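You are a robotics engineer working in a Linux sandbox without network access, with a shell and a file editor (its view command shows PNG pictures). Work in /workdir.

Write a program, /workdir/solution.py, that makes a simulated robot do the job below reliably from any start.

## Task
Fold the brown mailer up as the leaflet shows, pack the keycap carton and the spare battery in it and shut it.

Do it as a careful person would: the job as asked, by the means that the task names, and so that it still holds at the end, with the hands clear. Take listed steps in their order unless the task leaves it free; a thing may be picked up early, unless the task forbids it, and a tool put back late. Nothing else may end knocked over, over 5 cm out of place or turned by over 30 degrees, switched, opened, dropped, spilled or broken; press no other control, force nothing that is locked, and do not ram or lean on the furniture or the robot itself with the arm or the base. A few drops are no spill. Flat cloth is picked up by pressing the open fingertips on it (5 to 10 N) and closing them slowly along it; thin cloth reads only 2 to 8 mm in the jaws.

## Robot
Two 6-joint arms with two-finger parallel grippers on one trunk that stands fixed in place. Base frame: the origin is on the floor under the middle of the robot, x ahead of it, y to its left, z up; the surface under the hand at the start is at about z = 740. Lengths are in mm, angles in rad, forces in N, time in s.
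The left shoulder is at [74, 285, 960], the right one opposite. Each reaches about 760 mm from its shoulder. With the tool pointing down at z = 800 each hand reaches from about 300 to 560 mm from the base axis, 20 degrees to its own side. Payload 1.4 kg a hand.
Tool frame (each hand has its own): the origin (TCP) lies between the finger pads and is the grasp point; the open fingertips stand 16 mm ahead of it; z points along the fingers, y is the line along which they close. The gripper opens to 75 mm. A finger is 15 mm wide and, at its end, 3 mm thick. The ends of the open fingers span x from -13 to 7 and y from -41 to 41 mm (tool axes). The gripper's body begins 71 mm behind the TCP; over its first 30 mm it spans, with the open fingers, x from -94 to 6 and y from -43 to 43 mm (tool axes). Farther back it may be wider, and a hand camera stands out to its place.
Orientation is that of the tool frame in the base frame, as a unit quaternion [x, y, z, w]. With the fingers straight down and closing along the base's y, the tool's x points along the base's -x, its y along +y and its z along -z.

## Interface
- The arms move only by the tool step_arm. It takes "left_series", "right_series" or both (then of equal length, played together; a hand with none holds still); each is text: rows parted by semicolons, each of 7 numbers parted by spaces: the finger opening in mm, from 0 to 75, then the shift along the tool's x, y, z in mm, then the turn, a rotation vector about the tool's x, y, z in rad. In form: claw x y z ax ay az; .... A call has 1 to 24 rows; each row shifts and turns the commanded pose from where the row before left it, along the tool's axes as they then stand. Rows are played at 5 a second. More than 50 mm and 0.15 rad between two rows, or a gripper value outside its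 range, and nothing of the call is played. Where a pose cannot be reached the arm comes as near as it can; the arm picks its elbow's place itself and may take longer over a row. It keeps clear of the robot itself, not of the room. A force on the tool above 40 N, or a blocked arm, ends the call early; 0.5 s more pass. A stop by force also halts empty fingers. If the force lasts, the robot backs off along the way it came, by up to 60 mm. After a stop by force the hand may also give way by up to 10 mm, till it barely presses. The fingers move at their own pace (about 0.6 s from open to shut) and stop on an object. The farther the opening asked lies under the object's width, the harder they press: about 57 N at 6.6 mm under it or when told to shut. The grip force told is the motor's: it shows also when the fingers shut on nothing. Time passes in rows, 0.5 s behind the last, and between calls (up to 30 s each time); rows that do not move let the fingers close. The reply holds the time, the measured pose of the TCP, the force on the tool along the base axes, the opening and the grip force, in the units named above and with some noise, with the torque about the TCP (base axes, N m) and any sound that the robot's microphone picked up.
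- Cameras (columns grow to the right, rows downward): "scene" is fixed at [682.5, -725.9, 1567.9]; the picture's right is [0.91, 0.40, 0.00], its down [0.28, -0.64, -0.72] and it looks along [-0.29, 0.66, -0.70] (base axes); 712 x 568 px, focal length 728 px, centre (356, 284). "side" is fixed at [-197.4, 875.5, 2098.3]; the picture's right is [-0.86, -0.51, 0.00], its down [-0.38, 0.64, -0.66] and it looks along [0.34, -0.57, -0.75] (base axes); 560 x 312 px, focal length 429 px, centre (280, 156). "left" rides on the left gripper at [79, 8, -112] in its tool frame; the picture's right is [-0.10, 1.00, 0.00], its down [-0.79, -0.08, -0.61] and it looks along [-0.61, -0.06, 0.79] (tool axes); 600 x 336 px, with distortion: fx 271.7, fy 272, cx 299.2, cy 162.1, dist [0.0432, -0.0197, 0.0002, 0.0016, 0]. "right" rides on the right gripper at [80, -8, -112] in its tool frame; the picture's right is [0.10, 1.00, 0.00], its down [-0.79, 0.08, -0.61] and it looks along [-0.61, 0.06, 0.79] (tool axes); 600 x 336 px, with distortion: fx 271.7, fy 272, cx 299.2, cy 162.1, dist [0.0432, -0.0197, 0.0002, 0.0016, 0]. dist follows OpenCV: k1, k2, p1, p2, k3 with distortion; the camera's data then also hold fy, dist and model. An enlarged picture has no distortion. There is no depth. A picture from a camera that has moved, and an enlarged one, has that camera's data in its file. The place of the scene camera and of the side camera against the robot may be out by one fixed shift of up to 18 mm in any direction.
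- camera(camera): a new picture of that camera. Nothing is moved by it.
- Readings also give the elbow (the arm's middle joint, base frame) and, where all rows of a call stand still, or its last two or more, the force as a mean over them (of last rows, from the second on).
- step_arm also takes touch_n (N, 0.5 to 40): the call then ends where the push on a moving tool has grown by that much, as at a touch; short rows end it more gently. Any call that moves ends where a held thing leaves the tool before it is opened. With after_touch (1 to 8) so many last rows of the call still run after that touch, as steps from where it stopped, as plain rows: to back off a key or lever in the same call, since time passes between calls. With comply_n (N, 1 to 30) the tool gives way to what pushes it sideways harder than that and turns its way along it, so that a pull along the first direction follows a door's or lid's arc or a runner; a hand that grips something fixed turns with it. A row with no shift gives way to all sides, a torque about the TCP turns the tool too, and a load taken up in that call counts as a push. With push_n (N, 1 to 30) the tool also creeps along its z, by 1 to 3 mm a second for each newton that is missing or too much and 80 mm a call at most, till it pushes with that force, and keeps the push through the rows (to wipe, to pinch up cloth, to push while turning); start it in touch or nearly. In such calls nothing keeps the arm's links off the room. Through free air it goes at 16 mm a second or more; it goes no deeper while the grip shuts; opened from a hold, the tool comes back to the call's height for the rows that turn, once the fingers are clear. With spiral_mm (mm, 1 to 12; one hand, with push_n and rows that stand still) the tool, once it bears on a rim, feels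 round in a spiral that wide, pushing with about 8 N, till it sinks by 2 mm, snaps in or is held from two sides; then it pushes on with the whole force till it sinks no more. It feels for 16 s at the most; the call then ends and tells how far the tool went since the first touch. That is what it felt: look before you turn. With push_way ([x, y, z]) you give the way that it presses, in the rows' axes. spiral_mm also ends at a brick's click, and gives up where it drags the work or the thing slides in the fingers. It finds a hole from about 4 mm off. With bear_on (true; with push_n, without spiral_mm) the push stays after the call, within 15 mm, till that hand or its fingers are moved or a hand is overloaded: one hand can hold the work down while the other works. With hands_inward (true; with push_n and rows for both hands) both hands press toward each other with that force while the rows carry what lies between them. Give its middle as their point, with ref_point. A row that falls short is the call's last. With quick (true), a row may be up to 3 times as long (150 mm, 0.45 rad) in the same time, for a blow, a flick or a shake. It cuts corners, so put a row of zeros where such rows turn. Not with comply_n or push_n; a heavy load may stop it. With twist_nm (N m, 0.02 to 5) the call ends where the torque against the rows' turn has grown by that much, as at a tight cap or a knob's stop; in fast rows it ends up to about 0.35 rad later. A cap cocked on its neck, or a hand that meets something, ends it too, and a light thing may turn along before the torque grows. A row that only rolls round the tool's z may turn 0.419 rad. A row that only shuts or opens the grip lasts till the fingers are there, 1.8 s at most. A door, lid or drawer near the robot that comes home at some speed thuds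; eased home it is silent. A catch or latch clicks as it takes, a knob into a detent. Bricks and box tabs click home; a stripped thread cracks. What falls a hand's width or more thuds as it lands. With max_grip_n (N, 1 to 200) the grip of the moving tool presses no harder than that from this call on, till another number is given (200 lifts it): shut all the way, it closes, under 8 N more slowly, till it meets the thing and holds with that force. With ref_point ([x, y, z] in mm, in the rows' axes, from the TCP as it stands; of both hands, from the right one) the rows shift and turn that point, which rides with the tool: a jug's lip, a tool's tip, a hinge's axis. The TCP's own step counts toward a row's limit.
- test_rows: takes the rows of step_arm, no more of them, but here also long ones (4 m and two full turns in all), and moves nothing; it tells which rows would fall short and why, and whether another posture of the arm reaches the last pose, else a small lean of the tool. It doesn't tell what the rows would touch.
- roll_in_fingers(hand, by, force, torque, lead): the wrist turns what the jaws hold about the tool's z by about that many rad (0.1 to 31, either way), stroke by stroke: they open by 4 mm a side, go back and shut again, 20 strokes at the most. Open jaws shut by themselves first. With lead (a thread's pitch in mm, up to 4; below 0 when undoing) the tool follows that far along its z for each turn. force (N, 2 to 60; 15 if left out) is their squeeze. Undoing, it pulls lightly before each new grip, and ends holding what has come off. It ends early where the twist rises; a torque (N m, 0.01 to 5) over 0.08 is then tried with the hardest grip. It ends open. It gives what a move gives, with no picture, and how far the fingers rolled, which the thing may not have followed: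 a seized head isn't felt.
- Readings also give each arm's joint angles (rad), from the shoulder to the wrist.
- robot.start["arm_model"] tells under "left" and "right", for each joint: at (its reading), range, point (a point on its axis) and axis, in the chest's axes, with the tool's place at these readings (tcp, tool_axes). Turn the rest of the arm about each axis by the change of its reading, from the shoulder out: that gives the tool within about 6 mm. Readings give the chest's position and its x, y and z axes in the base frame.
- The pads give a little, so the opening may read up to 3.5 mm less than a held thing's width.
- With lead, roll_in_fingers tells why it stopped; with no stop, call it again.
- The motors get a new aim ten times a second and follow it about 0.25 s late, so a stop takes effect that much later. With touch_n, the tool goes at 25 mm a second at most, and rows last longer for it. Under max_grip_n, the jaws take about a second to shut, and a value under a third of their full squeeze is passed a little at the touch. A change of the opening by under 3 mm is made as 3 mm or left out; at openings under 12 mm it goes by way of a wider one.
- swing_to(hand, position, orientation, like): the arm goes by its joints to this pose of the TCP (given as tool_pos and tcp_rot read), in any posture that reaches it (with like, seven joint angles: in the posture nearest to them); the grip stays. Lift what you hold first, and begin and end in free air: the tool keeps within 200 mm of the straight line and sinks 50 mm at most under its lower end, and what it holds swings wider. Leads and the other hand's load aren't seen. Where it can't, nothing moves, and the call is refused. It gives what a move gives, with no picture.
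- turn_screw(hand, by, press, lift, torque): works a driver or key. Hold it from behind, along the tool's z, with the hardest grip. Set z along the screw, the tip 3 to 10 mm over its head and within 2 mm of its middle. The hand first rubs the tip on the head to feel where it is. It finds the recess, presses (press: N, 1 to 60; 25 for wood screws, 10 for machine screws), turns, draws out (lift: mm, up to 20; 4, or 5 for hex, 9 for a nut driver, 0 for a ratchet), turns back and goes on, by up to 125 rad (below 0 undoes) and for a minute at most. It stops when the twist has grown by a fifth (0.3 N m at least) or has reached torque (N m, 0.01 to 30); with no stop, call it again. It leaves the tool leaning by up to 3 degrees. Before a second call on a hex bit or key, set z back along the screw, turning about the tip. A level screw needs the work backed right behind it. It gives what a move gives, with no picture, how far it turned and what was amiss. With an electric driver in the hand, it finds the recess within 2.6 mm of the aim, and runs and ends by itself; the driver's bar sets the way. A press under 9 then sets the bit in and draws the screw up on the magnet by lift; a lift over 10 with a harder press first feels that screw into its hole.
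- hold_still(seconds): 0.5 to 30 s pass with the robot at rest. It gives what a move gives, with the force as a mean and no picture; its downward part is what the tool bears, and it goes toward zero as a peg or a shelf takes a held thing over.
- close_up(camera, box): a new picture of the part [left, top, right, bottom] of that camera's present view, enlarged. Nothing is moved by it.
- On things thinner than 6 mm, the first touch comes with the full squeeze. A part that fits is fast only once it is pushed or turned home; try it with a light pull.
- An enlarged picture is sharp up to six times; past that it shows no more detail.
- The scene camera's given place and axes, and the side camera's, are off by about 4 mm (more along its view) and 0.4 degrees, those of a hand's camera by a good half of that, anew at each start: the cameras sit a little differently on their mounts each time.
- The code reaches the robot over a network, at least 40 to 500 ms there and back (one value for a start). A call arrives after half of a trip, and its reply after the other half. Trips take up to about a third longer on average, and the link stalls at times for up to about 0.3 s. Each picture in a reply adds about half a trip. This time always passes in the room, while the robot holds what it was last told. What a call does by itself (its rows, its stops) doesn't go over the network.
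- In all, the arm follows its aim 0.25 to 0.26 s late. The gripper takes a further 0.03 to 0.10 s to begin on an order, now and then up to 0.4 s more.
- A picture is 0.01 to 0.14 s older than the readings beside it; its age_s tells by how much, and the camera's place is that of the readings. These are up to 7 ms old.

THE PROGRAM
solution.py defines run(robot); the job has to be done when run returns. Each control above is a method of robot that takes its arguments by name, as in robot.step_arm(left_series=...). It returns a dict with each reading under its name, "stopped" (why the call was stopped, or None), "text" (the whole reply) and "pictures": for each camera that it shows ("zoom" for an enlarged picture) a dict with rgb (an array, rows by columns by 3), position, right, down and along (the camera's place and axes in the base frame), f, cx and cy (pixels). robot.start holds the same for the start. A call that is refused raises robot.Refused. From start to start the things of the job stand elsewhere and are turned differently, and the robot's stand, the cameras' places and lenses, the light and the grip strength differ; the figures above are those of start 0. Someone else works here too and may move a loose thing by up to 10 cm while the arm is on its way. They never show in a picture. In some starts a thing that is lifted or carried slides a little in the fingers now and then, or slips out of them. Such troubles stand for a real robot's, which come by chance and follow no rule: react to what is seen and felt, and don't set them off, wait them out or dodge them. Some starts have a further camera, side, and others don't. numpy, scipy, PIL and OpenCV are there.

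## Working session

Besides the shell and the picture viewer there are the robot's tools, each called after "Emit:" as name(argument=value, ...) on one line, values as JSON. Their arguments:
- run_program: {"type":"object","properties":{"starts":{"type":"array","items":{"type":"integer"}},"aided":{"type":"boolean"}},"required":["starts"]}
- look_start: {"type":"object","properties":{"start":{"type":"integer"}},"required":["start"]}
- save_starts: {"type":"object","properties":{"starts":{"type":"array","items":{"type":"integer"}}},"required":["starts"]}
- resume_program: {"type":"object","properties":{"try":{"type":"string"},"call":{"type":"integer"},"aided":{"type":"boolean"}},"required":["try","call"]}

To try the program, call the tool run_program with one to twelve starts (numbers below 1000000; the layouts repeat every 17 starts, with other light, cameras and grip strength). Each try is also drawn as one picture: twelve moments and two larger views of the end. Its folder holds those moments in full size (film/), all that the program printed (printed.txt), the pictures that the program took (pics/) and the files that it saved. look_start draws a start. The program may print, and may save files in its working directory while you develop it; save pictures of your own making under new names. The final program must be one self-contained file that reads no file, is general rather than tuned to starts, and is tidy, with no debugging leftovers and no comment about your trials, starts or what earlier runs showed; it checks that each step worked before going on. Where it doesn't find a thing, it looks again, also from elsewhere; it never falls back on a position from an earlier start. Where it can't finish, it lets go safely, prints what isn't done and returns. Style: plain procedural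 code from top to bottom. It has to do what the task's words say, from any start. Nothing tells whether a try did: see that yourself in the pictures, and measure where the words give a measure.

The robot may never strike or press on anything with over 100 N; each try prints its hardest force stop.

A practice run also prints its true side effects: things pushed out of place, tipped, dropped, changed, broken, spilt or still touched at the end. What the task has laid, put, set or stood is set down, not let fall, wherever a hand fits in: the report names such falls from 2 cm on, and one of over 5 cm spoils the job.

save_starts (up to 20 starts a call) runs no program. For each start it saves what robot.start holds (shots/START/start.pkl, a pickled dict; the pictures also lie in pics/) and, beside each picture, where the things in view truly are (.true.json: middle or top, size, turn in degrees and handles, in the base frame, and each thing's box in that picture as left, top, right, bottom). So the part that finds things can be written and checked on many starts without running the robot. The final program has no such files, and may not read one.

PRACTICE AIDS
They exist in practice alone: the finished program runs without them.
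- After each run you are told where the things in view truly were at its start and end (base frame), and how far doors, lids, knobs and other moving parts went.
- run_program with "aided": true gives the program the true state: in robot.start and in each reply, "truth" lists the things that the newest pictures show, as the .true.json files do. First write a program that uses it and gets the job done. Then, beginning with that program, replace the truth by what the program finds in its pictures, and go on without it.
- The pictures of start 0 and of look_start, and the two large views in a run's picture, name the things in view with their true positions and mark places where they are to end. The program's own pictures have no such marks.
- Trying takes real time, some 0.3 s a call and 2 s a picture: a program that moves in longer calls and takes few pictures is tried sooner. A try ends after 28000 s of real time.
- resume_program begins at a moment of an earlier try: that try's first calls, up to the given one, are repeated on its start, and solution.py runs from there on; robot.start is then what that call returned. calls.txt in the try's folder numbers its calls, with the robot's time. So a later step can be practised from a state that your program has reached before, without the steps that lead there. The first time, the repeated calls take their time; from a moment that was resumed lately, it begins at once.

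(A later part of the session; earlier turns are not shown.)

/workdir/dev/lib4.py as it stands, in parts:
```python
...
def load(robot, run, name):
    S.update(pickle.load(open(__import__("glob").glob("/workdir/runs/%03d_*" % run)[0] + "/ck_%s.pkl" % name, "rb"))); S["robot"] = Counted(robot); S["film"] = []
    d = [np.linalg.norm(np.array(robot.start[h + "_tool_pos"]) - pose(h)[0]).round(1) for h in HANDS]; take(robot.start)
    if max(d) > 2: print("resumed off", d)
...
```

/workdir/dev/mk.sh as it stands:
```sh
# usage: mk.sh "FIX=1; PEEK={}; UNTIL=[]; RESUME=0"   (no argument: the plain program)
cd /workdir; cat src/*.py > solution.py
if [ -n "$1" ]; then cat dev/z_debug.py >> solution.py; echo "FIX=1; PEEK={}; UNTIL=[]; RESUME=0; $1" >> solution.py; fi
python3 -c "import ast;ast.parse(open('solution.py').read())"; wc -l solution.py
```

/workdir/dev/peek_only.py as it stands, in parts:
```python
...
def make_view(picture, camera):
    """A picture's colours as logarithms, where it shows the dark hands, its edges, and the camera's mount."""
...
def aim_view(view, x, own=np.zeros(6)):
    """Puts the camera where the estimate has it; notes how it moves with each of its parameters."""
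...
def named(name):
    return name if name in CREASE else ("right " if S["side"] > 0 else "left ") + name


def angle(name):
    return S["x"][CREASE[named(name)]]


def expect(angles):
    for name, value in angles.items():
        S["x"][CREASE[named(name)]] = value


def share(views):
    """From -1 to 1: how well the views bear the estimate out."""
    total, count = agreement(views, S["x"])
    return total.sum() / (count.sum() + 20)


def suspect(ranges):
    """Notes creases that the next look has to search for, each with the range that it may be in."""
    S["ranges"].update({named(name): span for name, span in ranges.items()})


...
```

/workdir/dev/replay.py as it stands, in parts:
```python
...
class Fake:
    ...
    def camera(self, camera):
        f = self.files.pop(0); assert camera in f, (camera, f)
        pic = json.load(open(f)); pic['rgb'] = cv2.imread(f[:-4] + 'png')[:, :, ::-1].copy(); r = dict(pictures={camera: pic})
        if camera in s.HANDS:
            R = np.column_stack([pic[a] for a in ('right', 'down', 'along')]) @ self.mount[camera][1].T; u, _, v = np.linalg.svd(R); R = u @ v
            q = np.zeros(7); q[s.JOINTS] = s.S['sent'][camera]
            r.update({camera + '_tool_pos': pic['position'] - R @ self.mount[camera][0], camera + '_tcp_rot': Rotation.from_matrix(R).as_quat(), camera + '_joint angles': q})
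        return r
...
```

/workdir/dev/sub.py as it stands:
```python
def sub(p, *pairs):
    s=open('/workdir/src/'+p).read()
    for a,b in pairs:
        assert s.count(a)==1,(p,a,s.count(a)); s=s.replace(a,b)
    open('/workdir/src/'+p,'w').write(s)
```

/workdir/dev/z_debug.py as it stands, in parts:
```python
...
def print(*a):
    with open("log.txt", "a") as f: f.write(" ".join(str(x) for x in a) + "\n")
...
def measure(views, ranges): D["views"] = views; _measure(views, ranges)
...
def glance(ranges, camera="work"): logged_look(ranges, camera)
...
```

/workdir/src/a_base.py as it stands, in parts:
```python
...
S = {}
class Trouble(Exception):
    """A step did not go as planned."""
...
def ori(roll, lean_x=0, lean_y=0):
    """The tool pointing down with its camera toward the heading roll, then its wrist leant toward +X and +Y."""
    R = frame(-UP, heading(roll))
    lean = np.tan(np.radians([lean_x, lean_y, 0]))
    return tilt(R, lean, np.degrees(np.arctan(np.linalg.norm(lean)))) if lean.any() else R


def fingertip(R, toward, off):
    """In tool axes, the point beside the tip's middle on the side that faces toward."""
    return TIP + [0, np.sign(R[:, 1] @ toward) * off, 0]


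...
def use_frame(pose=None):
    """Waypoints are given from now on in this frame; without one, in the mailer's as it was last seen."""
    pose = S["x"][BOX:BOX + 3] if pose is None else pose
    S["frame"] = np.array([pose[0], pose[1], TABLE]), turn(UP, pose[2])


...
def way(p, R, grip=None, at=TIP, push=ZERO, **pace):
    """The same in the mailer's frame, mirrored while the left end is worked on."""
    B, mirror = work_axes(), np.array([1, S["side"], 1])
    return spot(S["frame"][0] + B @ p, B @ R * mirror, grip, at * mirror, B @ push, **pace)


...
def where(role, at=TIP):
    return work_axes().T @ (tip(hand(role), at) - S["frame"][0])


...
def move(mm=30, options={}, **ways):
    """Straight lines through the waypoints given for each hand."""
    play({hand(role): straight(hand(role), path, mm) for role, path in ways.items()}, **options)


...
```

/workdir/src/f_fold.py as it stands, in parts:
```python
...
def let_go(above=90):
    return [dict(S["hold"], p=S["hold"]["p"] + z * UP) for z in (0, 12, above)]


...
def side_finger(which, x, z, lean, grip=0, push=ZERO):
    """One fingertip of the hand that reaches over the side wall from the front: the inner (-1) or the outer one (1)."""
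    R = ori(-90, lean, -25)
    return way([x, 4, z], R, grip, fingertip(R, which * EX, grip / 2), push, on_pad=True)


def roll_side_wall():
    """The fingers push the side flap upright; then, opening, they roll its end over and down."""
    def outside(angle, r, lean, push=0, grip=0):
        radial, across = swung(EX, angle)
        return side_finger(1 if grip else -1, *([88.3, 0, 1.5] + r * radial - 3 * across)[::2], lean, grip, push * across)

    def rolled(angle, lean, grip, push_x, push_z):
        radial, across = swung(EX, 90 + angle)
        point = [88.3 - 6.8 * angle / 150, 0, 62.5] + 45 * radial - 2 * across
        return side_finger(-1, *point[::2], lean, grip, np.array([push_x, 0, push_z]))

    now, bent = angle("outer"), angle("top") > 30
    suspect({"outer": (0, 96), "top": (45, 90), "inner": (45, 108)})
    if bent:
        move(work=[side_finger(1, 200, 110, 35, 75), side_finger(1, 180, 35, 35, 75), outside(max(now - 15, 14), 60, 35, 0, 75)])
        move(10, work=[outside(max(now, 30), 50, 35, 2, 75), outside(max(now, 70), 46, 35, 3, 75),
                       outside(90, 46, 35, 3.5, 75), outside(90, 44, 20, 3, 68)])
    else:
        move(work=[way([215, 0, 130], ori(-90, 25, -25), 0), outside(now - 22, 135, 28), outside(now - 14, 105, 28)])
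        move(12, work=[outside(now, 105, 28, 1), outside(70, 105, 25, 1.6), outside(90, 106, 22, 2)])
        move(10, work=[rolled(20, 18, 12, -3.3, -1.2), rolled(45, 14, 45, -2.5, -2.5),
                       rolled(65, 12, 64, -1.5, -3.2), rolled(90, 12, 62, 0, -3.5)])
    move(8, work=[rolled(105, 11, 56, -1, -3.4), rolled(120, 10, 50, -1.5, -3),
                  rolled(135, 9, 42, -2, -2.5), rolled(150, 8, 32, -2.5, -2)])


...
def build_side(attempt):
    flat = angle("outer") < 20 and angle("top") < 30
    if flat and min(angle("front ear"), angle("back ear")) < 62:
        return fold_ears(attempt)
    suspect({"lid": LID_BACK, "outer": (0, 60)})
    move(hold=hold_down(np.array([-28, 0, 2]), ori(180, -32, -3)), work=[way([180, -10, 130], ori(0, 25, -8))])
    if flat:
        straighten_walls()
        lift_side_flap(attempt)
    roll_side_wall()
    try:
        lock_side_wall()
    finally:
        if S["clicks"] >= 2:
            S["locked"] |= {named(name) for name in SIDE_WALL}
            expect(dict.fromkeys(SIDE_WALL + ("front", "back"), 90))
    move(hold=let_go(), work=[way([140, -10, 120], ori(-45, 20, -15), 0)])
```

Emit:
resume_program(try="120_start129", call=219, aided=true)

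```text
start 129: the program ran to its end; ended at 493 s after 60 calls; force stops 0; side effects: none; picture: runs/121_start129/film.png
truly, at the start (base frame, mm): brown mailer middle [520.0, 129.0, 741.0], turned 13.0 degrees; keycap carton middle [558.0, -89.0, 748.0], turned 154.0 degrees; brown mailer inside top [519.0, 133.0, 743.0], turned 13.0 degrees; spare battery middle [177.0, 440.0, 749.0], turned 56.0 degrees; brown mailer left lid wing middle [384.0, 270.0, 741.0], turned to 0.0 degrees (shut 90.0, open 0.0); brown mailer tuck flap middle [463.0, 369.0, 741.0], turned to -0.0 degrees (shut 90.0, open 0.0); brown mailer left back ear middle [395.0, 185.0, 741.0], turned to 0.0 degrees (shut 90.0, open 0.0); brown mailer lid middle [481.0, 292.0, 741.0], turned to -0.0 degrees (shut 90.0, open 0.0); brown mailer back wall middle [500.0, 212.0, 741.0], turned to -0.0 degrees (shut 90.0, open 0.0); brown mailer left wall top middle [371.0, 94.0, 741.0], turned to 0.0 degrees (shut 90.0, open 0.0); brown mailer left outer wall middle [404.0, 102.0, 741.0], turned to -0.0 degrees (shut 90.0, open 0.0); brown mailer left inner wall middle [339.0, 87.0, 741.0], turned to 0.0 degrees (shut 90.0, open 0.0); brown mailer right lid wing middle [578.0, 315.0, 741.0], turned to 0.0 degrees (shut 90.0, open 0.0); brown mailer right back ear middle [606.0, 235.0, 741.0], turned to 0.0 degrees (shut 90.0, open 0.0); brown mailer left front ear middle [433.0, 23.0, 741.0], turned to -0.0 degrees (shut 90.0, open 0.0); brown mailer front wall middle [539.0, 47.0, 741.0], turned to 0.0 degrees (shut 90.0, open 0.0)
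truly, at the end (base frame, mm): brown mailer middle [390.0, 79.0, 741.0], turned -90.0 degrees; keycap carton middle [615.0, -192.0, 748.0], turned 180.0 degrees; brown mailer inside top [394.0, 79.0, 743.0], turned -90.0 degrees; spare battery middle [177.0, 440.0, 749.0], turned 56.0 degrees; brown mailer right wall top middle [390.0, -6.0, 803.0], turned to 89.7 degrees (shut 90.0, open 0.0); brown mailer right lid wing middle [467.0, -19.0, 851.0], turned to 0.3 degrees (shut 90.0, open 0.0); brown mailer left lid wing middle [465.0, 179.0, 851.0], turned to 1.1 degrees (shut 90.0, open 0.0); brown mailer right front ear middle [359.0, -6.0, 771.0], turned to 89.5 degrees (shut 90.0, open 0.0); brown mailer right outer wall middle [390.0, -9.0, 772.0], turned to 89.5 degrees (shut 90.0, open 0.0); brown mailer right inner wall middle [390.0, -2.0, 773.0], turned to 89.6 degrees (shut 90.0, open 0.0); brown mailer left front ear middle [358.0, 162.0, 771.0], turned to 94.4 degrees (shut 90.0, open 0.0); brown mailer right back ear middle [422.0, -5.0, 772.0], turned to 89.5 degrees (shut 90.0, open 0.0); brown mailer left back ear middle [420.0, 164.0, 772.0], turned to 91.9 degrees (shut 90.0, open 0.0); brown mailer left outer wall middle [389.0, 198.0, 742.0], turned to 0.0 degrees (shut 90.0, open 0.0); brown mailer lid middle [466.0, 80.0, 851.0], turned to -20.5 degrees (shut 90.0, open 0.0); brown mailer left wall top middle [389.0, 232.0, 742.0], turned to -0.1 degrees (shut 90.0, open 0.0)
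truly, parts that move: brown mailer left lid wing turns from 90 (shut) to 0 (open) degrees: 0 at the start, 0 to 8.5 on the way, 1.1 at the end; brown mailer tuck flap turns from 90 (shut) to 0 (open) degrees: -0 at the start, -1.2 to 3.5 on the way, -1.2 at the end; brown mailer left back ear turns from 90 (shut) to 0 (open) degrees: 0 at the start, -24.7 to 158.8 on the way, 91.9 at the end; brown mailer lid turns from 90 (shut) to 0 (open) degrees: -0 at the start, -41.8 to 13.7 on the way, -20.5 at the end; brown mailer back wall turns from 90 (shut) to 0 (open) degrees: -0 at the start, -5.7 to 145.3 on the way, 87.8 at the end; brown mailer left wall top turns from 90 (shut) to 0 (open) degrees: 0 at the start, -9 to 0.4 on the way, -0.1 at the end; brown mailer left outer wall turns from 90 (shut) to 0 (open) degrees: -0 at the start, -2.3 to 0.4 on the way, 0 at the end; brown mailer left inner wall turns from 90 (shut) to 0 (open) degrees: 0 at the start, -9.7 to 0.6 on the way, 0.1 at the end
```

```bash
cd /workdir && cut -c1-220 runs/121_start129/log.txt
```

```text
resumed achieve lock the side wall R 219 miss 1.7
== achieve lock the side wall R #219 t409
 look0 #233 t446 lift_side_flap:1244 sh0.55 0.2s box [384  79 -90] moved [0 0 0] err [ 1.  -0.7 -0.6] Lbe=92 back=83 Rbe=92 Lfe=94 front=87(-2) Router=50 Rfe=93 Rtop=9 Rinner=8 F -3 0 16 / 2 -2 -2 | H -22 4 9 (3 1 -20) W
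  peek1 #239 roll_side_wall:1277 box [-1 -1] +1 lid=-20 Router=38 Rtop=1 Rinner=1 F -0 1 20 / 3 -3 1 | H -24 3 7 (2 1 -20) W 184 3 40 (0.4 0.6 0.0) g0 lag -2 -1 -0
  peek2 #243 roll_side_wall:1278 box [-1 -1] +1 Router=90 Rtop=5 Rinner=4 F -0 1 20 / 4 -3 -1 | H -24 3 7 (2 1 -20) W 83 5 112 (-0.9 0.6 -1.3) g0 lag -8 1 5
  peek3 #247 roll_side_wall:1279 box [-1 -1] +1 Router=84 Rtop=86 Rinner=14 F 0 0 18 / 1 1 4 | H -24 3 7 (2 1 -20) W 40 -0 61 (0.6 0.8 -2.9) g61 lag 1 -4 -3
  peek4 #251 roll_side_wall:1281 box [-1 -1] +1 Rbe=94 Router=90 Rfe=95 Rtop=90 Rinner=52 F -0 1 20 / 6 -2 8 | H -24 3 7 (2 1 -20) W 56 3 33 (-4.1 2.8 -7.1) g32 lag -1 -1 8
  peek5 #253 lock_side_wall:1291 o/t/i 89.6 93.0 66.2 89.5 89.7 87.2 84.6 grip 2.1 box [-1  0] +1 back F -1 1 20 / 1 -2 3 | H -24 4 8 (2 1 -20) W 77 -29 67 (-1.3 3.2 0.1) g28 lag -0 -7 -2
   #254 stopped in row 4 (right hand): the held thing left the tool; the commanded pose is now the measured one
   #255 stopped in row 5 (right hand): the held thing left the tool; the commanded pose is now the measured one
  peek6 #257 lock_side_wall:1293 o/t/i 89.7 69.7 107.0 89.5 89.4 86.3 82.8 grip 0.0 box [0 1] +1 back F -0 -1 22 / 1 -2 1 | H -25 2 6 (1 0 -17) W 83 -29 67 (-0.1 -0.2 0.4) g15 lag 1 0 -0
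  peek7 #259 lock_side_wall:1294 o/t/i 90.0 68.5 111.5 89.5 89.5 86.2 82.8 grip 51.6 box [0 1] +1 Rinner F 0 -0 22 / -4 0 -0 | H -25 3 6 (1 0 -17) W 84 -28 67 (0.3 -0.4 0.7) g8 lag -1 1 0
  peek8 #261 lock_side_wall:1297 o/t/i 89.8 76.0 104.2 89.5 89.5 86.2 82.8 grip 5.6 box [0 1] +1 Rtop F -0 -1 22 / 0 -3 7 | H -25 3 6 (1 0 -17) W 84 -27 66 (0.3 0.5 -4.9) g9 lag -1 1 2
   #262 heard: click, click
  peek9 #263 lock_side_wall:1297 o/t/i 89.7 80.9 99.4 89.5 89.5 87.2 87.1 grip 5.4 box [0 1] +1 back F 1 0 22 / -2 0 14 | H -24 3 6 (1 0 -17) W 81 -26 63 (1.8 -0.6 -9.3) g9 lag -4 2 -1
  peek10 #265 lock_side_wall:1299 o/t/i 89.5 90.8 89.6 89.5 89.5 87.9 87.7 grip 0.0 box [0 1] +1 Rtop F 1 -1 21 / -0 3 21 | H -24 3 6 (1 0 -17) W 82 -30 61 (2.4 0.2 -12.2) g21 lag -3 -1 -3
  peek11 #267 lock_side_wall:1300 o/t/i 89.5 89.7 89.6 89.5 89.5 87.9 87.8 grip 0.0 box [0 1] +1 F 0 0 21 / 0 -1 -2 | H -24 2 6 (-0 0 -17) W 86 1 90 (0.2 -0.3 0.7) g32 lag 1 1 -0
   anchored [-4.  2. -3.] [ 1. -0. -0.] -> [-0.  3.  1.] [0. 0. 0.]
 look12 #274 t488 achieve:1768 sh0.75 0.9s box [386  79 -90] moved [2 0 1] err [0.8 0.  0.1] lid=-20(-2) Router=90 Rtop=90 Rinner=90 
Stopped: stopping before achieve lock the side wall L. Not done: the side walls, packing, shutting the lid.
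  peek13 #279 end box [0 1] +1 F -1 -2 0 / -1 2 2 | H -115 -20 145 (0 -0 -0) W 121 -22 146 (-0.5 0.2 -0.6) g8 lag 3 -2 1
done t492 calls 279 real 105
```

```bash
cd /workdir && cat > dev/peekonly.py <<'E'
import numpy as np, cv2
def run(robot):
    ims=[]
    with open("log.txt","a") as f:
        f.write(robot.start["text"][:900]+"\n")
        T={}
        for c in ("left","right","scene"):
            r=robot.camera(camera=c)
            for t in r.get("truth",[]): T[t["name"]]=t
            ims.append(r["pictures"][c]["rgb"])
        f.write(" ".join("%s=%.0f"%(n[13:],t["now"]) for n,t in T.items() if "now" in t)+"\n")
        f.write(str({k:T["brown mailer"][k] for k in ("centre","yaw","tilt")})+"\n")
    cv2.imwrite("two.png",np.hstack(ims[:2])[...,::-1])
E
cp dev/peekonly.py solution.py
```

```text
(no output)
```

Emit:
resume_program(try="120_start129", call=238, aided=true)

```text
start 129: the program ran to its end; ended at 459 s after 3 calls; force stops 0; side effects: spares box is still touched; spares box right roll is still touched; spares box right inner is still touched; picture: runs/122_start129/film.png
truly, at the start (base frame, mm): brown mailer middle [520.0, 129.0, 741.0], turned 13.0 degrees; keycap carton middle [558.0, -89.0, 748.0], turned 154.0 degrees; brown mailer inside top [519.0, 133.0, 743.0], turned 13.0 degrees; spare battery middle [177.0, 440.0, 749.0], turned 56.0 degrees; brown mailer left lid wing middle [384.0, 270.0, 741.0], turned to 0.0 degrees (shut 90.0, open 0.0); brown mailer tuck flap middle [463.0, 369.0, 741.0], turned to -0.0 degrees (shut 90.0, open 0.0); brown mailer left back ear middle [395.0, 185.0, 741.0], turned to 0.0 degrees (shut 90.0, open 0.0); brown mailer lid middle [481.0, 292.0, 741.0],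 turned to -0.0 degrees (shut 90.0, open 0.0); brown mailer back wall middle [500.0, 212.0, 741.0], turned to -0.0 degrees (shut 90.0, open 0.0); brown mailer left wall top middle [371.0, 94.0, 741.0], turned to 0.0 degrees (shut 90.0, open 0.0); brown mailer left outer wall middle [404.0, 102.0, 741.0], turned to -0.0 degrees (shut 90.0, open 0.0); brown mailer left inner wall middle [339.0, 87.0, 741.0], turned to 0.0 degrees (shut 90.0, open 0.0); brown mailer right lid wing middle [578.0, 315.0, 741.0], turned to 0.0 degrees (shut 90.0, open 0.0); brown mailer right back ear middle [606.0, 235.0, 741.0], turned to 0.0 degrees (shut 90.0, open 0.0); brown mailer left front ear middle [433.0, 23.0, 741.0], turned to -0.0 degrees (shut 90.0, open 0.0); brown mailer front wall middle [539.0, 47.0, 741.0], turned to 0.0 degrees (shut 90.0, open 0.0)
truly, at the end (base frame, mm): brown mailer middle [388.0, 80.0, 741.0], turned -90.0 degrees; keycap carton middle [615.0, -192.0, 748.0], turned 180.0 degrees; brown mailer inside top [392.0, 80.0, 743.0], turned -90.0 degrees; spare battery middle [177.0, 440.0, 749.0], turned 56.0 degrees; brown mailer right wall top middle [388.0, -39.0, 798.0], turned to 20.0 degrees (shut 90.0, open 0.0); brown mailer right inner wall middle [388.0, -44.0, 831.0], turned to 1.5 degrees (shut 90.0, open 0.0); brown mailer right outer wall middle [388.0, -24.0, 768.0], turned to 60.8 degrees (shut 90.0, open 0.0); brown mailer right front ear middle [356.0, -4.0, 772.0], turned to 92.8 degrees (shut 90.0, open 0.0); brown mailer right back ear middle [422.0, -5.0, 773.0], turned to 92.0 degrees (shut 90.0, open 0.0); brown mailer left front ear middle [357.0, 163.0, 772.0], turned to 94.4 degrees (shut 90.0, open 0.0); brown mailer left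 back ear middle [423.0, 164.0, 773.0], turned to 91.9 degrees (shut 90.0, open 0.0); brown mailer front wall middle [333.0, 80.0, 772.0], turned to 87.3 degrees (shut 90.0, open 0.0); brown mailer back wall middle [446.0, 79.0, 772.0], turned to 82.8 degrees (shut 90.0, open 0.0); brown mailer left outer wall middle [389.0, 199.0, 742.0], turned to 0.1 degrees (shut 90.0, open 0.0); brown mailer right lid wing middle [474.0, -20.0, 849.0], turned to 0.4 degrees (shut 90.0, open 0.0); brown mailer left wall top middle [389.0, 232.0, 742.0], turned to -0.1 degrees (shut 90.0, open 0.0)
truly, parts that move: brown mailer left lid wing turns from 90 (shut) to 0 (open) degrees: 0 at the start, 0 to 1.2 on the way, 1.2 at the end; brown mailer tuck flap turns from 90 (shut) to 0 (open) degrees: -0 at the start, -1.2 to -0 on the way, -1.2 at the end; brown mailer left back ear turns from 90 (shut) to 0 (open) degrees: 0 at the start, 0 to 92 on the way, 91.9 at the end; brown mailer lid turns from 90 (shut) to 0 (open) degrees: -0 at the start, -20.3 to -0 on the way, -20.2 at the end; brown mailer back wall turns from 90 (shut) to 0 (open) degrees: -0 at the start, -0 to 83.1 on the way, 82.8 at the end; brown mailer left wall top turns from 90 (shut) to 0 (open) degrees: 0 at the start, -0.1 to 0 on the way, -0.1 at the end; brown mailer left outer wall turns from 90 (shut) to 0 (open) degrees: -0 at the start, -0 to 0.1 on the way, 0.1 at the end; brown mailer left inner wall turns from 90 (shut) to 0 (open) degrees: 0 at the start, 0 to 0.1 on the way, 0.1 at the end
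```

```bash
cd /workdir && cat runs/122_start129/log.txt; ls runs/122_start129
```

```text
t: 458.6
left_tool_pos: [384.0, 115.2, 757.9]
left_tcp_rot: [0.677, 0.681, -0.182, 0.21]
left_contact_force: [1.4, 0.3, 18.8]
left_wrist_torque: [-0.01, 0.04, -0.02]
left_grip_width: 0.0
left_gripper_force: 35.9
left_joint angles: [0.398, 0.557, 0.0, 2.114, 0.192, 1.073, -1.096]
left_elbow: [207.0, 238.1, 1183.9]
right_tool_pos: [378.3, -6.2, 811.4]
right_tcp_rot: [0.011, 0.977, 0.069, 0.203]
right_contact_force: [-0.2, -1.6, 5.2]
right_wrist_torque: [-0.07, 0.16, 0.01]
right_grip_width: 61.1
right_gripper_force: 0.4
right_joint angles: [0.745, 0.55, 0.0, 1.838, 0.358, 1.745, 0.733]
right_elbow: [176.0, -192.9, 1184.8]
right joints allow a turn about the tool's z of: [1.222, -2.967]
chest position: [-0.3, -0.2, 960.0]
chest axes: [[1.0, 0.0, 0.0003], [0.0, 1.0, 0.0001], [-0.0003, -0.0001, 1.0]]
right wall top=20 right inner wall=2 right outer wall=61 right front ear=93 right back ear=92 left front ear=94 left back ear=92 front wall=87 back wall=83 left outer wall=0 right lid wing=0 left wall top=-0
{'centre': [388.0, 80.0, 741.0], 'yaw': -90.0, 'tilt': 0}
calls.txt
film
film.png
log.txt
pics
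printed.txt
solution.py
two.png
```

View /workdir/runs/122_start129/two.png

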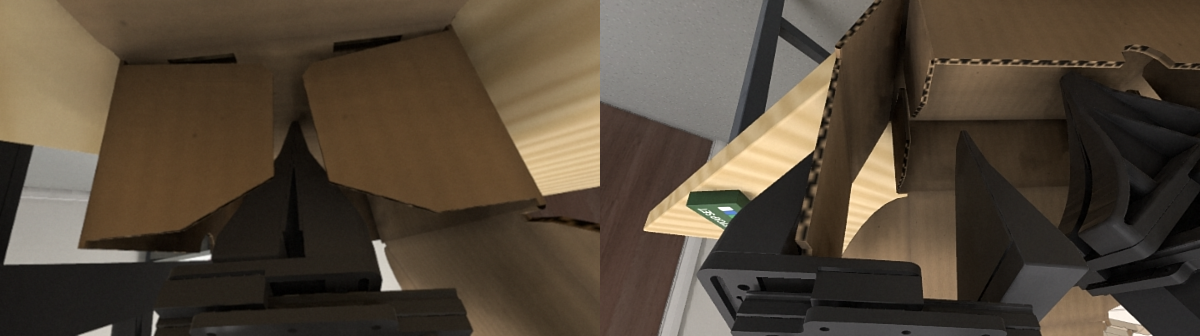

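```bash
cd /workdir && bash dev/mk.sh >/dev/null && cat > /tmp/t.py <<'E'
import sys,pickle,numpy as np
sys.path.insert(0,'/workdir'); import solution as s
np.set_printoptions(precision=1,suppress=True)
key,state,d=pickle.load(open('/workdir/runs/120_start129/ck_219.pkl','rb')); s.S.update(state); s.use_frame()
s.S['read'].update({"right_tool_pos":[378.3,-6.2,811.4],"right_tcp_rot":[0.011,0.977,0.069,0.203],"right_joint angles":[0.745,0.55,0,1.838,.358,1.745,.733]})
R=s.ori(-90,12,-25)
for w in (-1,1): print(s.where("work",s.fingertip(R,w*s.EX,30.5)))
E
python3 /tmp/t.py; sed -n 1,80p src/b_model.py
```

```text
[55.  -7.  56.6]
[115.4  -5.1  48.5]
# ---------------------------------------------------------------- the mailer's shape

def panel_outlines():
    """For each panel of the flat blank: its parent, a point on its crease, the way out from it and its outline."""
    def both_sides(half):
        return half + [(-x, y) for x, y in half[::-1]]

    panels = {
        "floor": (None, None, None, both_sides([(86, -54), (88.3, -54), (88.3, 54), (86, 54)])),
        "front": ("floor", (0, -54), (0, -1),
                  both_sides([(0.1, -103.6), (5.5, -105), (9.3, -109), (10.8, -114.7), (85, -114.7), (85, -54)])),
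        "back": ("floor", (0, 54), (0, 1), both_sides([(85, 54), (85, 115)])),
        "lid": ("back", (0, 115), (0, 1), both_sides([(76.7, 115), (76.7, 220)])),
        "tuck": ("lid", (0, 220), (0, 1), both_sides([(73, 220), (73, 252), (71.3, 261), (66.5, 268.5), (59, 273.5), (50, 275.3)]))}
    ear = [(85, 57), (131.8, 57), (135, 60.4), (135, 97), (109.8, 111.4), (85, 112.9)]
    wing = [(76.7, 118), (86, 119.5), (94, 123.5), (102, 130), (129, 162.3), (129, 195.2), (76.7, 213.8)]
    inner = [(156.1, -51.4), (215.3, -48.4), (215.3, -38), (218, -36), (218, -21), (215.3, -19)]
    for sign, end in ((1, "right "), (-1, "left ")):
        for name, parent, outline in (
                ("front ear", "front", [(x, -y) for x, y in ear[::-1]]), ("back ear", "back", ear), ("wing", "lid", wing),
                ("outer", "floor", [(88.3, -55.4), (149.3, -55.4), (149.3, 55.4), (88.3, 55.4)]),
                ("top", end + "outer", [(149.3, -51.6), (156.1, -51.6), (156.1, 51.6), (149.3, 51.6)]),
                ("inner", end + "top", inner + [(x, -y) for x, y in inner[::-1]])):
            panels[end + name] = parent, (sign * outline[0][0], 0), (sign, 0), [(sign * x, y) for x, y in outline][::sign]
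    return panels


PANELS = panel_outlines()
NAMES = list(PANELS)
SLOTS = [[(sx * x, sy * y) for x, y in ((79.6, 17.2), (84.3, 17.2), (84.3, 39.8), (79.6, 39.8))][::-sx * sy]
         for sx in (-1, 1) for sy in (-1, 1)]


def border_points(ring, step=4):
    """Points along an outline, with the outward direction at each."""
    ring, points = np.array(ring, float), []
    for a, b in zip(ring, np.roll(ring, -1, 0)):
        count = int(np.linalg.norm(b - a) / step)
        points += [[*(a + (b - a) * (i + 0.5) / count), *unit(b - a)[::-1] * [1, -1]] for i in range(count)]
    return np.array(points)


def rim_table():
    """Rows of panel number, x, y, outward x, y and whether it is the panel's own crease; and masks of the panels' faces."""
    rows, faces = [], np.zeros((len(NAMES), 420, 460), np.uint8)
    for i, (name, (parent, at, out, outline)) in enumerate(PANELS.items()):
        cv2.fillPoly(faces[i], [np.round((np.array(outline) + [230, 130]) * 8).astype(np.int32)], 1, shift=3)
        for point in np.vstack([border_points(ring) for ring in [outline] + (SLOTS if parent is None else [])]):
            if not any(abs((point[:2] - c[1]) @ c[2]) < 0.3 for c in PANELS.values() if c[0] == name):
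                rows.append([i, *point, parent is not None and abs((point[:2] - at) @ out) < 0.3])
    return np.array(rows), faces


def carried_by():
    """carried[i, j] is 1 where panel i turns with the crease of panel j."""
    carried = np.eye(len(NAMES))
    for i, name in enumerate(NAMES[1:], 1):
        carried[i] += carried[NAMES.index(PANELS[name][0])]
    return carried[:, 1:]


RIM, FACES = rim_table()
CARRIED = carried_by()


def folded(angles, R=np.eye(3), p=ZERO):
    """Each panel's turn and shift for these crease angles; the flat card's middle plane is at z = 1.5."""
    poses = {"floor": (R, p)}
    for name, (parent, at, out, _) in list(PANELS.items())[1:]:
        Q, crease, (R, p) = turn([out[1], -out[0], 0], angles.get(name, 0)), np.array([*at, 1.5]), poses[parent]
        poses[name] = R @ Q, R @ (crease - Q @ crease) + p
    return poses
```

```bash
cd /workdir && cat src/c_see.py | sed -n 1,150p; ls runs/122_start129/pics; cat runs/122_start129/pics/*right.json | head -c 600
```

```text
# ---------------------------------------------------------------- seeing
# One vector S["x"] holds all that is estimated: for each arm six errors each of its foot, its joints' readings and
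# its camera's mount; six of the scene camera's mount; the mailer's x, y and yaw; and the angles of its creases.

SLOT = {"left": 0, "right": 18, "scene": 36}
BOX = 42
CREASE = {name: BOX + 3 + i for i, name in enumerate(NAMES[1:])}
SIZE = BOX + 3 + len(CREASE)
FIRST_GUESS = np.r_[np.tile(np.eye(18)[4] * -0.75, 2), np.zeros(SIZE - 36)]
FIRST_DOUBT = np.array(([2, 2, 2.5, 0.2, 0.3, 0.2, 0.6, 0.35, 0.35, 2, 2, 2] + [2] * 3 + [0.15] * 3) * 2 + [12] * 3 + [0.5] * 3)
BINS = 8


def make_view(picture, camera):
    """A picture's colours as logarithms, where it shows the dark hands, its edges, and the camera's mount."""
    logs = cv2.GaussianBlur(np.log(picture["rgb"].astype(np.float32) + 8), (0, 0), 0.7)
    colour = np.dstack([logs.mean(2), 6 * (logs[..., 0] - logs[..., 1]), 4 * (logs[..., 1] - logs[..., 2])])
    smooth = cv2.GaussianBlur(colour, (0, 0), 1.5)
    tint = smooth[..., 1] / 6 + smooth[..., 2] / 4
    dark = cv2.morphologyEx(((smooth[..., 0] < 4.45) & (tint < 0.36)).astype(np.uint8), cv2.MORPH_OPEN, np.ones((5, 5)))
    view = dict(camera=camera, rgb=picture["rgb"], colour=colour, tint=tint, dark=cv2.dilate(dark, np.ones((9, 9))) > 0,
                f=np.array([picture["f"], picture.get("fy", picture["f"])]), centre=np.array([picture["cx"], picture["cy"]]),
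                lens=picture.get("dist", [0] * 5), p=np.array(picture["position"], float), doubt=0.02,
                R=np.column_stack([picture[axis] for axis in ("right", "down", "along")]))
    if camera in HANDS:
        p, R = read_pose(camera)
        view.update(q=true_joints(camera) - offsets(camera), p=R.T @ (view["p"] - p), R=R.T @ view["R"],
                    doubt=0.08 + 0.04 * np.linalg.norm(S["push"][camera]))
    return aim_view(view, S["x"])


def twist(axis, point):
    return np.radians(np.hstack([cross(point, axis), axis]))


def aim_view(view, x, own=np.zeros(6)):
    """Puts the camera where the estimate has it; notes how it moves with each of its parameters."""
    k = SLOT[view["camera"]]
    mount, p, R, twists = x[k:k + 6] + own, ZERO, np.eye(3), []
    if view["camera"] in HANDS:
        p, R, points, axes = chain(view["camera"], view["q"] + np.radians(x[k + 6:k + 12] + own), x[k:k + 6])
        mount, twists = x[k + 12:k + 18], [np.eye(3, 6), twist(np.eye(3), points[0]), twist(axes, points)]
    view["eye"] = p + R @ (view["p"] + mount[:3])
    view["axes"] = R @ rot(np.radians(mount[3:])) @ view["R"]
    view["twists"] = np.vstack(twists + [R.T @ np.eye(3, 6), twist(R.T, view["eye"])])
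    return view


def project(view, points, hands=True):
    """Pixel positions, and whether they lie in the picture and, unless hands is false, clear of the dark hands."""
    d = (points - view["eye"]) @ view["axes"]
    ahead = d[..., 2] > 0.5 * np.linalg.norm(d, axis=-1)
    x, y = np.moveaxis(d[..., :2] / np.where(ahead, d[..., 2], 1e4)[..., None], -1, 0)
    k1, k2, p1, p2, k3 = view["lens"]
    r2 = x * x + y * y
    scale = 1 + r2 * (k1 + r2 * (k2 + r2 * k3)) + 2 * (p1 * y + p2 * x)
    uv = view["centre"] + view["f"] * np.stack([x * scale + p2 * r2, y * scale + p1 * r2], -1)
    inside = (uv > 3).all(-1) & (uv < np.array(view["dark"].shape[::-1]) - 3).all(-1)
    return uv, ahead & inside & ~(hands & view["dark"][pixel(view, uv)])


def pixel(view, uv):
    rows, columns = view["dark"].shape
    return np.clip(uv[..., 1], 0, rows - 1).astype(int), np.clip(uv[..., 0], 0, columns - 1).astype(int)


def sample(image, uv):
    flat = uv.reshape(-1, 2).astype(np.float32) - 0.5
    padded = np.vstack([flat, np.zeros((500 - len(flat) % 500, 2), np.float32)]).reshape(-1, 500, 2)
    values = cv2.remap(image, padded[..., 0], padded[..., 1], cv2.INTER_LINEAR, borderMode=cv2.BORDER_REPLICATE)
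    return values.reshape(-1, *image.shape[2:])[:len(flat)].reshape(uv.shape[:-1] + image.shape[2:])


def panel_poses(x):
    poses = folded({name: x[i] for name, i in CREASE.items()}, turn(UP, x[BOX + 2]), np.array([x[BOX], x[BOX + 1], TABLE]))
    return np.array([R for R, _ in poses.values()]), np.array([p for _, p in poses.values()])


def visible_edges(x, eye):
    """The cut edges and bent creases that can be seen from eye: their panels, points and directions."""
    Q, t = panel_poses(x)
    panel, crease = RIM[:, 0].astype(int), RIM[:, 5] > 0
    local_eye = np.einsum("pji,pj->pi", Q, eye - t) - 1.5 * UP
    flat, out = np.c_[RIM[:, 1:3], 0 * panel], np.c_[RIM[:, 3:5], 0 * panel]
    sight = local_eye[panel] - flat
    near, facing = np.sign(sight[:, 2:]) * UP, (sight * out).sum(1)
    bend = np.radians(x[BOX + 2 + panel]) * crease
    outside = (sight[:, 2] < 0) | (facing * np.sin(bend) > sight[:, 2] * np.cos(bend))
    corner = out * np.sin(bend / 2)[:, None] - UP * np.cos(bend / 2)[:, None]
    groups = [(~crease, near), (~crease & (facing > 0), -near), ((bend > 0.7) & outside, corner)]
    index = np.concatenate([np.flatnonzero(use) for use, _ in groups])
    panel, flat = panel[index], flat[index] + 1.5 * (UP + np.vstack([off[use] for use, off in groups]))
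    points = np.einsum("nij,nj->ni", Q[panel], flat) + t[panel]
    rays = (points - eye) @ Q
    part = -local_eye[:, 2:] / np.where(abs(rays[..., 2]) < 1e-6, 1e-6, rays[..., 2])
    hit = np.clip(local_eye[:, None, :2] + part[..., None] * rays[..., :2] + [230.5, 130.5], 0, [459, 419]).astype(int)
    before = (part > 0) & ((1 - part) * np.linalg.norm(points - eye, axis=1) > 4) & (abs(local_eye[:, 2:] + rays[..., 2]) > 1.6)
    seen = ~(before & (FACES[np.arange(len(Q))[:, None], hit[..., 1], hit[..., 0]] > 0)).any(0)
    walled_in = np.array(["ear" in name and x[CREASE[name.split()[0] + " inner"]] > 70 for name in NAMES])
    seen &= ~walled_in[panel] & (points[:, 2] > TABLE - 0.5)
    return panel[seen], points[seen], np.einsum("nij,nj->ni", Q[panel], cross(UP, out[index]))[seen]


def in_picture(view, x):
    """The visible edge points that fall in the picture, with their pixels and their directions there."""
    panel, points, along = visible_edges(x, view["eye"])
    uv, ok = project(view, points)
    step = project(view, points[ok] + along[ok])[0] - uv[ok]
    return panel[ok], points[ok], uv[ok], step / (np.linalg.norm(step, axis=1)[:, None] + 1e-9)


def edge_offsets(view, uv, along, width):
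    """How far across each of the model's edges the picture shows one, within about width pixels; and how surely."""
    offsets_tried = np.arange(-np.ceil(3 * width) - 1, np.ceil(3 * width) + 1.1, 0.5)
    probes = uv[:, None] + offsets_tried[:, None] * (along[:, ::-1] * [1, -1])[:, None]
    profile = sum(sample(view["colour"], probes + k * along[:, None]) for k in (-2, 0, 2)) / 3
    strength = np.linalg.norm(profile[:, 4:] - profile[:, :-4], axis=2) * ~view["dark"][pixel(view, probes[:, 2:-2])]
    strength = np.minimum(strength, 0.5) ** 2
    weight = (strength / (strength.max(1, keepdims=True) + 0.01)) ** 1.5 * np.exp(-0.5 * (offsets_tried[2:-2] / width) ** 2)
    total = weight.sum(1)
    return weight @ offsets_tried[2:-2] / (total + 1e-9), total / (total + 0.3)


def edge_rows(view, x, width, seen_at=None):
    """The edges' misses in pixels, their weights, and how they change with the estimate."""
    panel, points, uv, along = in_picture(view, x)
    across = along[:, ::-1] * [1, -1]
    if seen_at is None:
        miss, weight = edge_offsets(view, uv, along, width)
        weight = weight / np.sqrt(1 + (2 * miss / width) ** 2)
    else:
        miss, weight = ((project(view, carry(points, x[BOX:BOX + 3], seen_at))[0] - uv) * across).sum(1), np.ones(len(uv))
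    slope = np.stack([((project(view, points + 0.1 * e)[0] - uv) * across).sum(1) for e in np.eye(3)], 1) * 10
    wrench = np.hstack([slope, cross(points, slope)])
    Q, t = panel_poses(x)
    creases = [twist(Q[i] @ [out[1], -out[0], 0], Q[i] @ [*at, 1.5] + t[i])
               for i, (_, at, out, _) in list(enumerate(PANELS.values()))[1:]]
    J, k = np.zeros((len(uv), SIZE)), SLOT[view["camera"]]
    J[:, k:k + len(view["twists"])] = -wrench @ view["twists"].T
    J[:, BOX:BOX + 3] = np.c_[slope[:, :2], wrench @ twist(UP, t[0])]
    J[:, BOX + 3:] = wrench @ np.array(creases).T * CARRIED[panel]
    return J, miss, weight / max(width, 2) ** 2


def carry(points, old, new):
    """Points that ride along as the mailer goes from one pose to another."""
    return (points - [old[0], old[1], 0]) @ turn(UP, new[2] - old[2]).T + [new[0], new[1], 0]


def fit(views, doubt, widths=(3, 3, 2, 2, 1.5, 1.5, 1, 1, 1), learn=False):
283_left.json
283_left.png
284_right.json
284_right.png
285_scene.json
285_scene.png
{"position": [261.2, -24.9, 879.8], "right": [-0.0948, 0.9905, 0.0995], "down": [0.477, -0.0426, 0.8779], "along": [0.8738, 0.1308, -0.4684], "f": 271.7, "cx": 299.2, "cy": 162.1, "fy": 272.0, "dist": [0.0432, -0.0197, 0.0002, 0.0016, 0], "model": "radial", "age_s": 0.026}
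```

```bash
cd /workdir && cat >> /tmp/t.py <<'E'
import json,cv2,time
S=s.S
def test(view,x0):
    S['x']=x0.copy(); s.expect({"outer":85,"top":86,"inner":14}); a=s.share([s.aim_view(view,S['x'])]); t=time.time()
    s.measure([view],{s.named(n):r for n,r in {"outer":(45,93),"top":(0,90)}.items()})
    print("%.2f -> %.2f"%(a,s.share([view])),[round(s.angle(n)) for n in ("outer","top","inner")],"%.1fs"%(time.time()-t))
p=json.load(open('/workdir/runs/122_start129/pics/284_right.json')); p['rgb']=cv2.imread('/workdir/runs/122_start129/pics/284_right.png')[...,::-1]
x0=S['x'].copy(); S['push']['right']=np.array([0,0,-3.5])
test(s.make_view(p,'right'),x0)
f=open('/workdir/runs/121_start129/looks.pkl','rb'); L=[]
while 1:
    try: L.append(pickle.load(f))
    except EOFError: break
sh=L[3]['shots'][0]
v=s.make_view(dict(p,rgb=sh['rgb']),'right'); v.update({k:sh[k] for k in ('p','R','q','doubt')})
test(s.aim_view(v,x0),x0)
cv2.imwrite('/workdir/pics/v.png',np.hstack([L[i]['shots'][0]['rgb'] for i in (2,3)])[...,::-1])
E
python3 -W ignore /tmp/t.py
```

```text
[55.  -7.  56.6]
[115.4  -5.1  48.5]
-0.41 -> -0.03 [60, 16, 12] 0.5s
0.01 -> 0.15 [86, 86, 14] 0.4s
```

View /workdir/pics/v.png

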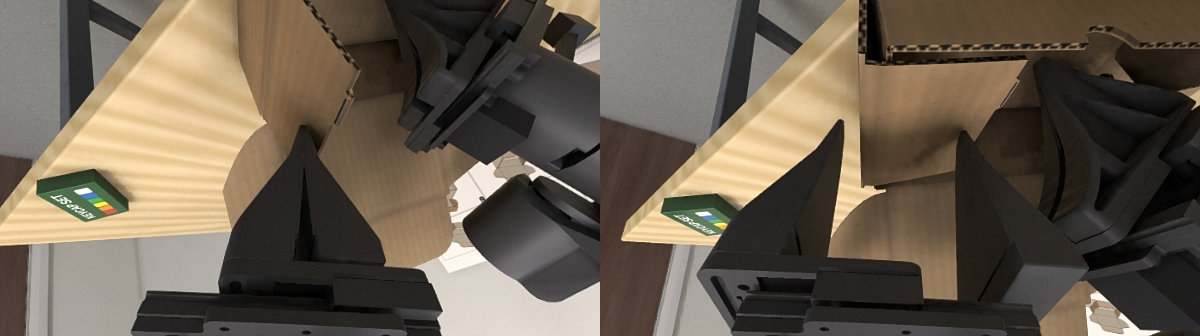

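```bash
cd /workdir && python3 - <<'E'
exec(open('dev/sub.py').read())
sub('f_fold.py',
('def roll_side_wall():','def roll_side_wall(attempt):'),
('    roll_side_wall()\n','    roll_side_wall(attempt)\n'),
('''    def rolled(angle, lean, grip, push_x, push_z):''','''    def rolled(angle, lean, grip, push_x, push_z, r=45):'''),
('''0, 62.5] + 45 * radial''','''0, 62.5] + r * radial'''),
('''    now, bent = angle("outer"), angle("top") > 30
    suspect({"outer": (0, 96), "top": (45, 90), "inner": (45, 108)})
    if bent:
''','''    now, low = angle("outer"), max(39 - 3 * attempt, 33)
    suspect({"outer": (0, 96), "top": (0, 90)})
    if angle("top") > 30:
'''),
('''        move(12, work=[outside(now, 105, 28, 1), outside(70, 105, 25, 1.6), outside(90, 106, 22, 2)])
        move(10, work=[rolled(20, 18, 12, -3.3, -1.2), rolled(45, 14, 45, -2.5, -2.5),
                       rolled(65, 12, 64, -1.5, -3.2), rolled(90, 12, 62, 0, -3.5)])
''','''        move(12, work=[outside(now, 105, 28, 1), outside(70, 64 + low, 25, 1.6), outside(90, 61 + low, 22, 2)])
        move(6, work=[rolled(20, 18, 12, -3.4, -1.3, low), rolled(45, 14, 43, -2.6, -2.7, low),
                      rolled(65, 12, 62, -1.5, -3.4, low + 2), rolled(90, 12, 62, 0, -3.5)])
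        expect({"outer": 85, "top": 86, "inner": 14})
        glance({"outer": (45, 93), "top": (0, 90)})
        if angle("top") < 45:
            move(15, work=[side_finger(-1, 60, 150, 12, 70)])
            move(hold=let_go())
            S["trail"] = []
            expect({"outer": 38, "top": 8, "inner": 1})
            raise Trouble("the side flap has slipped between the fingers")
    suspect({"top": (45, 90), "inner": (45, 108)})
'''),
('''way([140, -10, 120], ori(-45, 20, -15), 0)])''','''way([140, -10, 130], ori(-45, 20, -15))])'''))
E
grep -h -B1 -A3 STOPAT runs/120_start1{26,28,31}/log.txt | cut -c1-250
```

```text
   #57 stopped in row 21 (right hand): the force on the tool passed its limit at 40 N (the readings are from after the stop); the commanded pose is now the measured one
   STOPAT ['fold_front_and_back:1785', 'slide_mailer:1006', 'slide_stroke:987'] ('l', array([-0.,  1.,  2.]), array([-207.,   52.,    7.]), 0.0) ('r', array([-1., -1.,  1.]), array([ 92., -45.,   6.]), 0.0)
sliding the mailer: stopped in row 21 (right hand): the force on the tool passed its limit at 40 N (the readings are from after the stop); the commanded pose is now the measured one
   anchored [-2.  1. -1.] [-1. -2. -1.] -> [ 0.  0. -1.] [ 1.  0. -1.]
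 look4 #67 t92 slide_mailer:1013 sh0.66 2.5s box [424 -21 -42] moved [-40 -61   0] err [1.  0.2 0.2] 
--
   #33 stopped in row 18 (right hand): the force on the tool passed its limit at 40 N (the readings are from after the stop); the commanded pose is now the measured one
   STOPAT ['fold_front_and_back:1785', 'slide_mailer:1006', 'slide_stroke:987'] ('l', array([ 4., -2.,  0.]), array([-185.,  -53.,    6.]), 0.0) ('r', array([1., 1., 1.]), array([184.,  69.,  10.]), 0.0)
sliding the mailer: stopped in row 18 (right hand): the force on the tool passed its limit at 40 N (the readings are from after the stop); the commanded pose is now the measured one
   anchored [-3.  2. -2.] [-5. -2. -3.] -> [ 1. -2. -1.] [ 1.  1. -2.]
 look1 #43 t64 slide_mailer:1013 sh0.69 0.5s box [353 -55 -78] moved [ -6   0 -10] err [0.5 0.2 0.2] 
   #46 stopped in row 16 (right hand): the force on the tool passed its limit at 40 N (the readings are from after the stop); the commanded pose is now the measured one
   STOPAT ['fold_front_and_back:1785', 'slide_mailer:1006', 'slide_stroke:987'] ('l', array([ 1., -0.,  1.]), array([-196.,  -16.,    6.]), 0.0) ('r', array([ 1., -1.,  1.]), array([193.,  21.,   9.]), 0.0)
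sliding the mailer: stopped in row 16 (right hand): the force on the tool passed its limit at 40 N (the readings are from after the stop); the commanded pose is now the measured one
   anchored [-1.  1. -1.] [-4. -1. -3.] -> [ 0. -0. -1.] [ 1.  1. -3.]
 look2 #56 t84 slide_mailer:1013 sh0.71 0.6s box [340 -59 -86] moved [-13  -4  -8] err [-0.5 -0.2  0.2] 
--
   #78 stopped in row 11 (right hand): the force on the tool passed its limit at 40 N (the readings are from after the stop); the commanded pose is now the measured one
   STOPAT ['fold_front_and_back:1785', 'slide_mailer:1006', 'slide_stroke:987'] ('l', array([ 3., -1., -0.]), array([-167.,  -67.,    6.]), 0.0) ('r', array([-0., -0.,  1.]), array([195.,  70.,  10.]), 0.0)
sliding the mailer: stopped in row 11 (right hand): the force on the tool passed its limit at 40 N (the readings are from after the stop); the commanded pose is now the measured one
   anchored [-3.  1. -3.] [-6. -1. -4.] -> [ 2. -2. -0.] [-1.  1. -3.]
 look5 #88 t128 slide_mailer:1013 sh0.47 0.5s box [394 -67 -77] moved [ 1  4 -4] err [ 1.2  0.5 -0.4] 
```

```bash
cd /workdir && bash dev/mk.sh 'FIX=0; UNTIL=["battery pack"]; RESUME=120' && sed -i 's/max(39 - 3 \* attempt, 33)/(55 if attempt == 0 and S["side"] > 0 else max(39 - 3 * attempt, 33))/' solution.py && grep -c "55 if attempt" solution.py
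```

```text
1971 solution.py
1
```

Emit:
resume_program(try="120_start129", call=219, aided=true)

```text
start 129: the program ran to its end; ended at 574 s after 84 calls; force stops 0; side effects: none; picture: runs/123_start129/film.png
truly, at the start (base frame, mm): brown mailer middle [520.0, 129.0, 741.0], turned 13.0 degrees; keycap carton middle [558.0, -89.0, 748.0], turned 154.0 degrees; brown mailer inside top [519.0, 133.0, 743.0], turned 13.0 degrees; spare battery middle [177.0, 440.0, 749.0], turned 56.0 degrees; brown mailer left lid wing middle [384.0, 270.0, 741.0], turned to 0.0 degrees (shut 90.0, open 0.0); brown mailer tuck flap middle [463.0, 369.0, 741.0], turned to -0.0 degrees (shut 90.0, open 0.0); brown mailer left back ear middle [395.0, 185.0, 741.0], turned to 0.0 degrees (shut 90.0, open 0.0); brown mailer lid middle [481.0, 292.0, 741.0], turned to -0.0 degrees (shut 90.0, open 0.0); brown mailer back wall middle [500.0, 212.0, 741.0], turned to -0.0 degrees (shut 90.0, open 0.0); brown mailer left wall top middle [371.0, 94.0, 741.0], turned to 0.0 degrees (shut 90.0, open 0.0); brown mailer left outer wall middle [404.0, 102.0, 741.0], turned to -0.0 degrees (shut 90.0, open 0.0); brown mailer left inner wall middle [339.0, 87.0, 741.0], turned to 0.0 degrees (shut 90.0, open 0.0); brown mailer right lid wing middle [578.0, 315.0, 741.0], turned to 0.0 degrees (shut 90.0, open 0.0); brown mailer right back ear middle [606.0, 235.0, 741.0], turned to 0.0 degrees (shut 90.0, open 0.0); brown mailer left front ear middle [433.0, 23.0, 741.0], turned to -0.0 degrees (shut 90.0, open 0.0); brown mailer front wall middle [539.0, 47.0, 741.0], turned to 0.0 degrees (shut 90.0, open 0.0)
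truly, at the end (base frame, mm): brown mailer middle [391.0, 80.0, 741.0], turned -91.0 degrees; keycap carton middle [615.0, -192.0, 748.0], turned 180.0 degrees; brown mailer inside top [395.0, 80.0, 743.0], turned -91.0 degrees; spare battery middle [177.0, 440.0, 749.0], turned 56.0 degrees; brown mailer left wall top middle [392.0, 165.0, 802.0], turned to 90.6 degrees (shut 90.0, open 0.0); brown mailer right wall top middle [390.0, -5.0, 803.0], turned to 89.7 degrees (shut 90.0, open 0.0); brown mailer right lid wing middle [463.0, -20.0, 852.0], turned to 0.4 degrees (shut 90.0, open 0.0); brown mailer left lid wing middle [466.0, 178.0, 852.0], turned to 1.0 degrees (shut 90.0, open 0.0); brown mailer left front ear middle [362.0, 166.0, 771.0], turned to 89.5 degrees (shut 90.0, open 0.0); brown mailer left outer wall middle [392.0, 169.0, 772.0], turned to 89.5 degrees (shut 90.0, open 0.0); brown mailer left inner wall middle [392.0, 162.0, 772.0], turned to 88.7 degrees (shut 90.0, open 0.0); brown mailer right outer wall middle [390.0, -8.0, 772.0], turned to 89.5 degrees (shut 90.0, open 0.0); brown mailer right front ear middle [359.0, -5.0, 771.0], turned to 89.5 degrees (shut 90.0, open 0.0); brown mailer right inner wall middle [390.0, -1.0, 773.0], turned to 89.6 degrees (shut 90.0, open 0.0); brown mailer left back ear middle [423.0, 165.0, 771.0], turned to 89.5 degrees (shut 90.0, open 0.0); brown mailer right back ear middle [421.0, -5.0, 771.0], turned to 89.5 degrees (shut 90.0, open 0.0)
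truly, parts that move: brown mailer left lid wing turns from 90 (shut) to 0 (open) degrees: 0 at the start, 0 to 1.2 on the way, 1 at the end; brown mailer tuck flap turns from 90 (shut) to 0 (open) degrees: -0 at the start, -1.2 to -0 on the way, -1.2 at the end; brown mailer left back ear turns from 90 (shut) to 0 (open) degrees: 0 at the start, 0 to 92 on the way, 89.5 at the end; brown mailer lid turns from 90 (shut) to 0 (open) degrees: -0 at the start, -20.3 to -0 on the way, -20.2 at the end; brown mailer back wall turns from 90 (shut) to 0 (open) degrees: -0 at the start, -0 to 89.2 on the way, 89.2 at the end; brown mailer left wall top turns from 90 (shut) to 0 (open) degrees: 0 at the start, -0.1 to 98.8 on the way, 90.6 at the end; brown mailer left outer wall turns from 90 (shut) to 0 (open) degrees: -0 at the start, -0 to 90.4 on the way, 89.5 at the end; brown mailer left inner wall turns from 90 (shut) to 0 (open) degrees: 0 at the start, 0 to 107.5 on the way, 88.7 at the end
```

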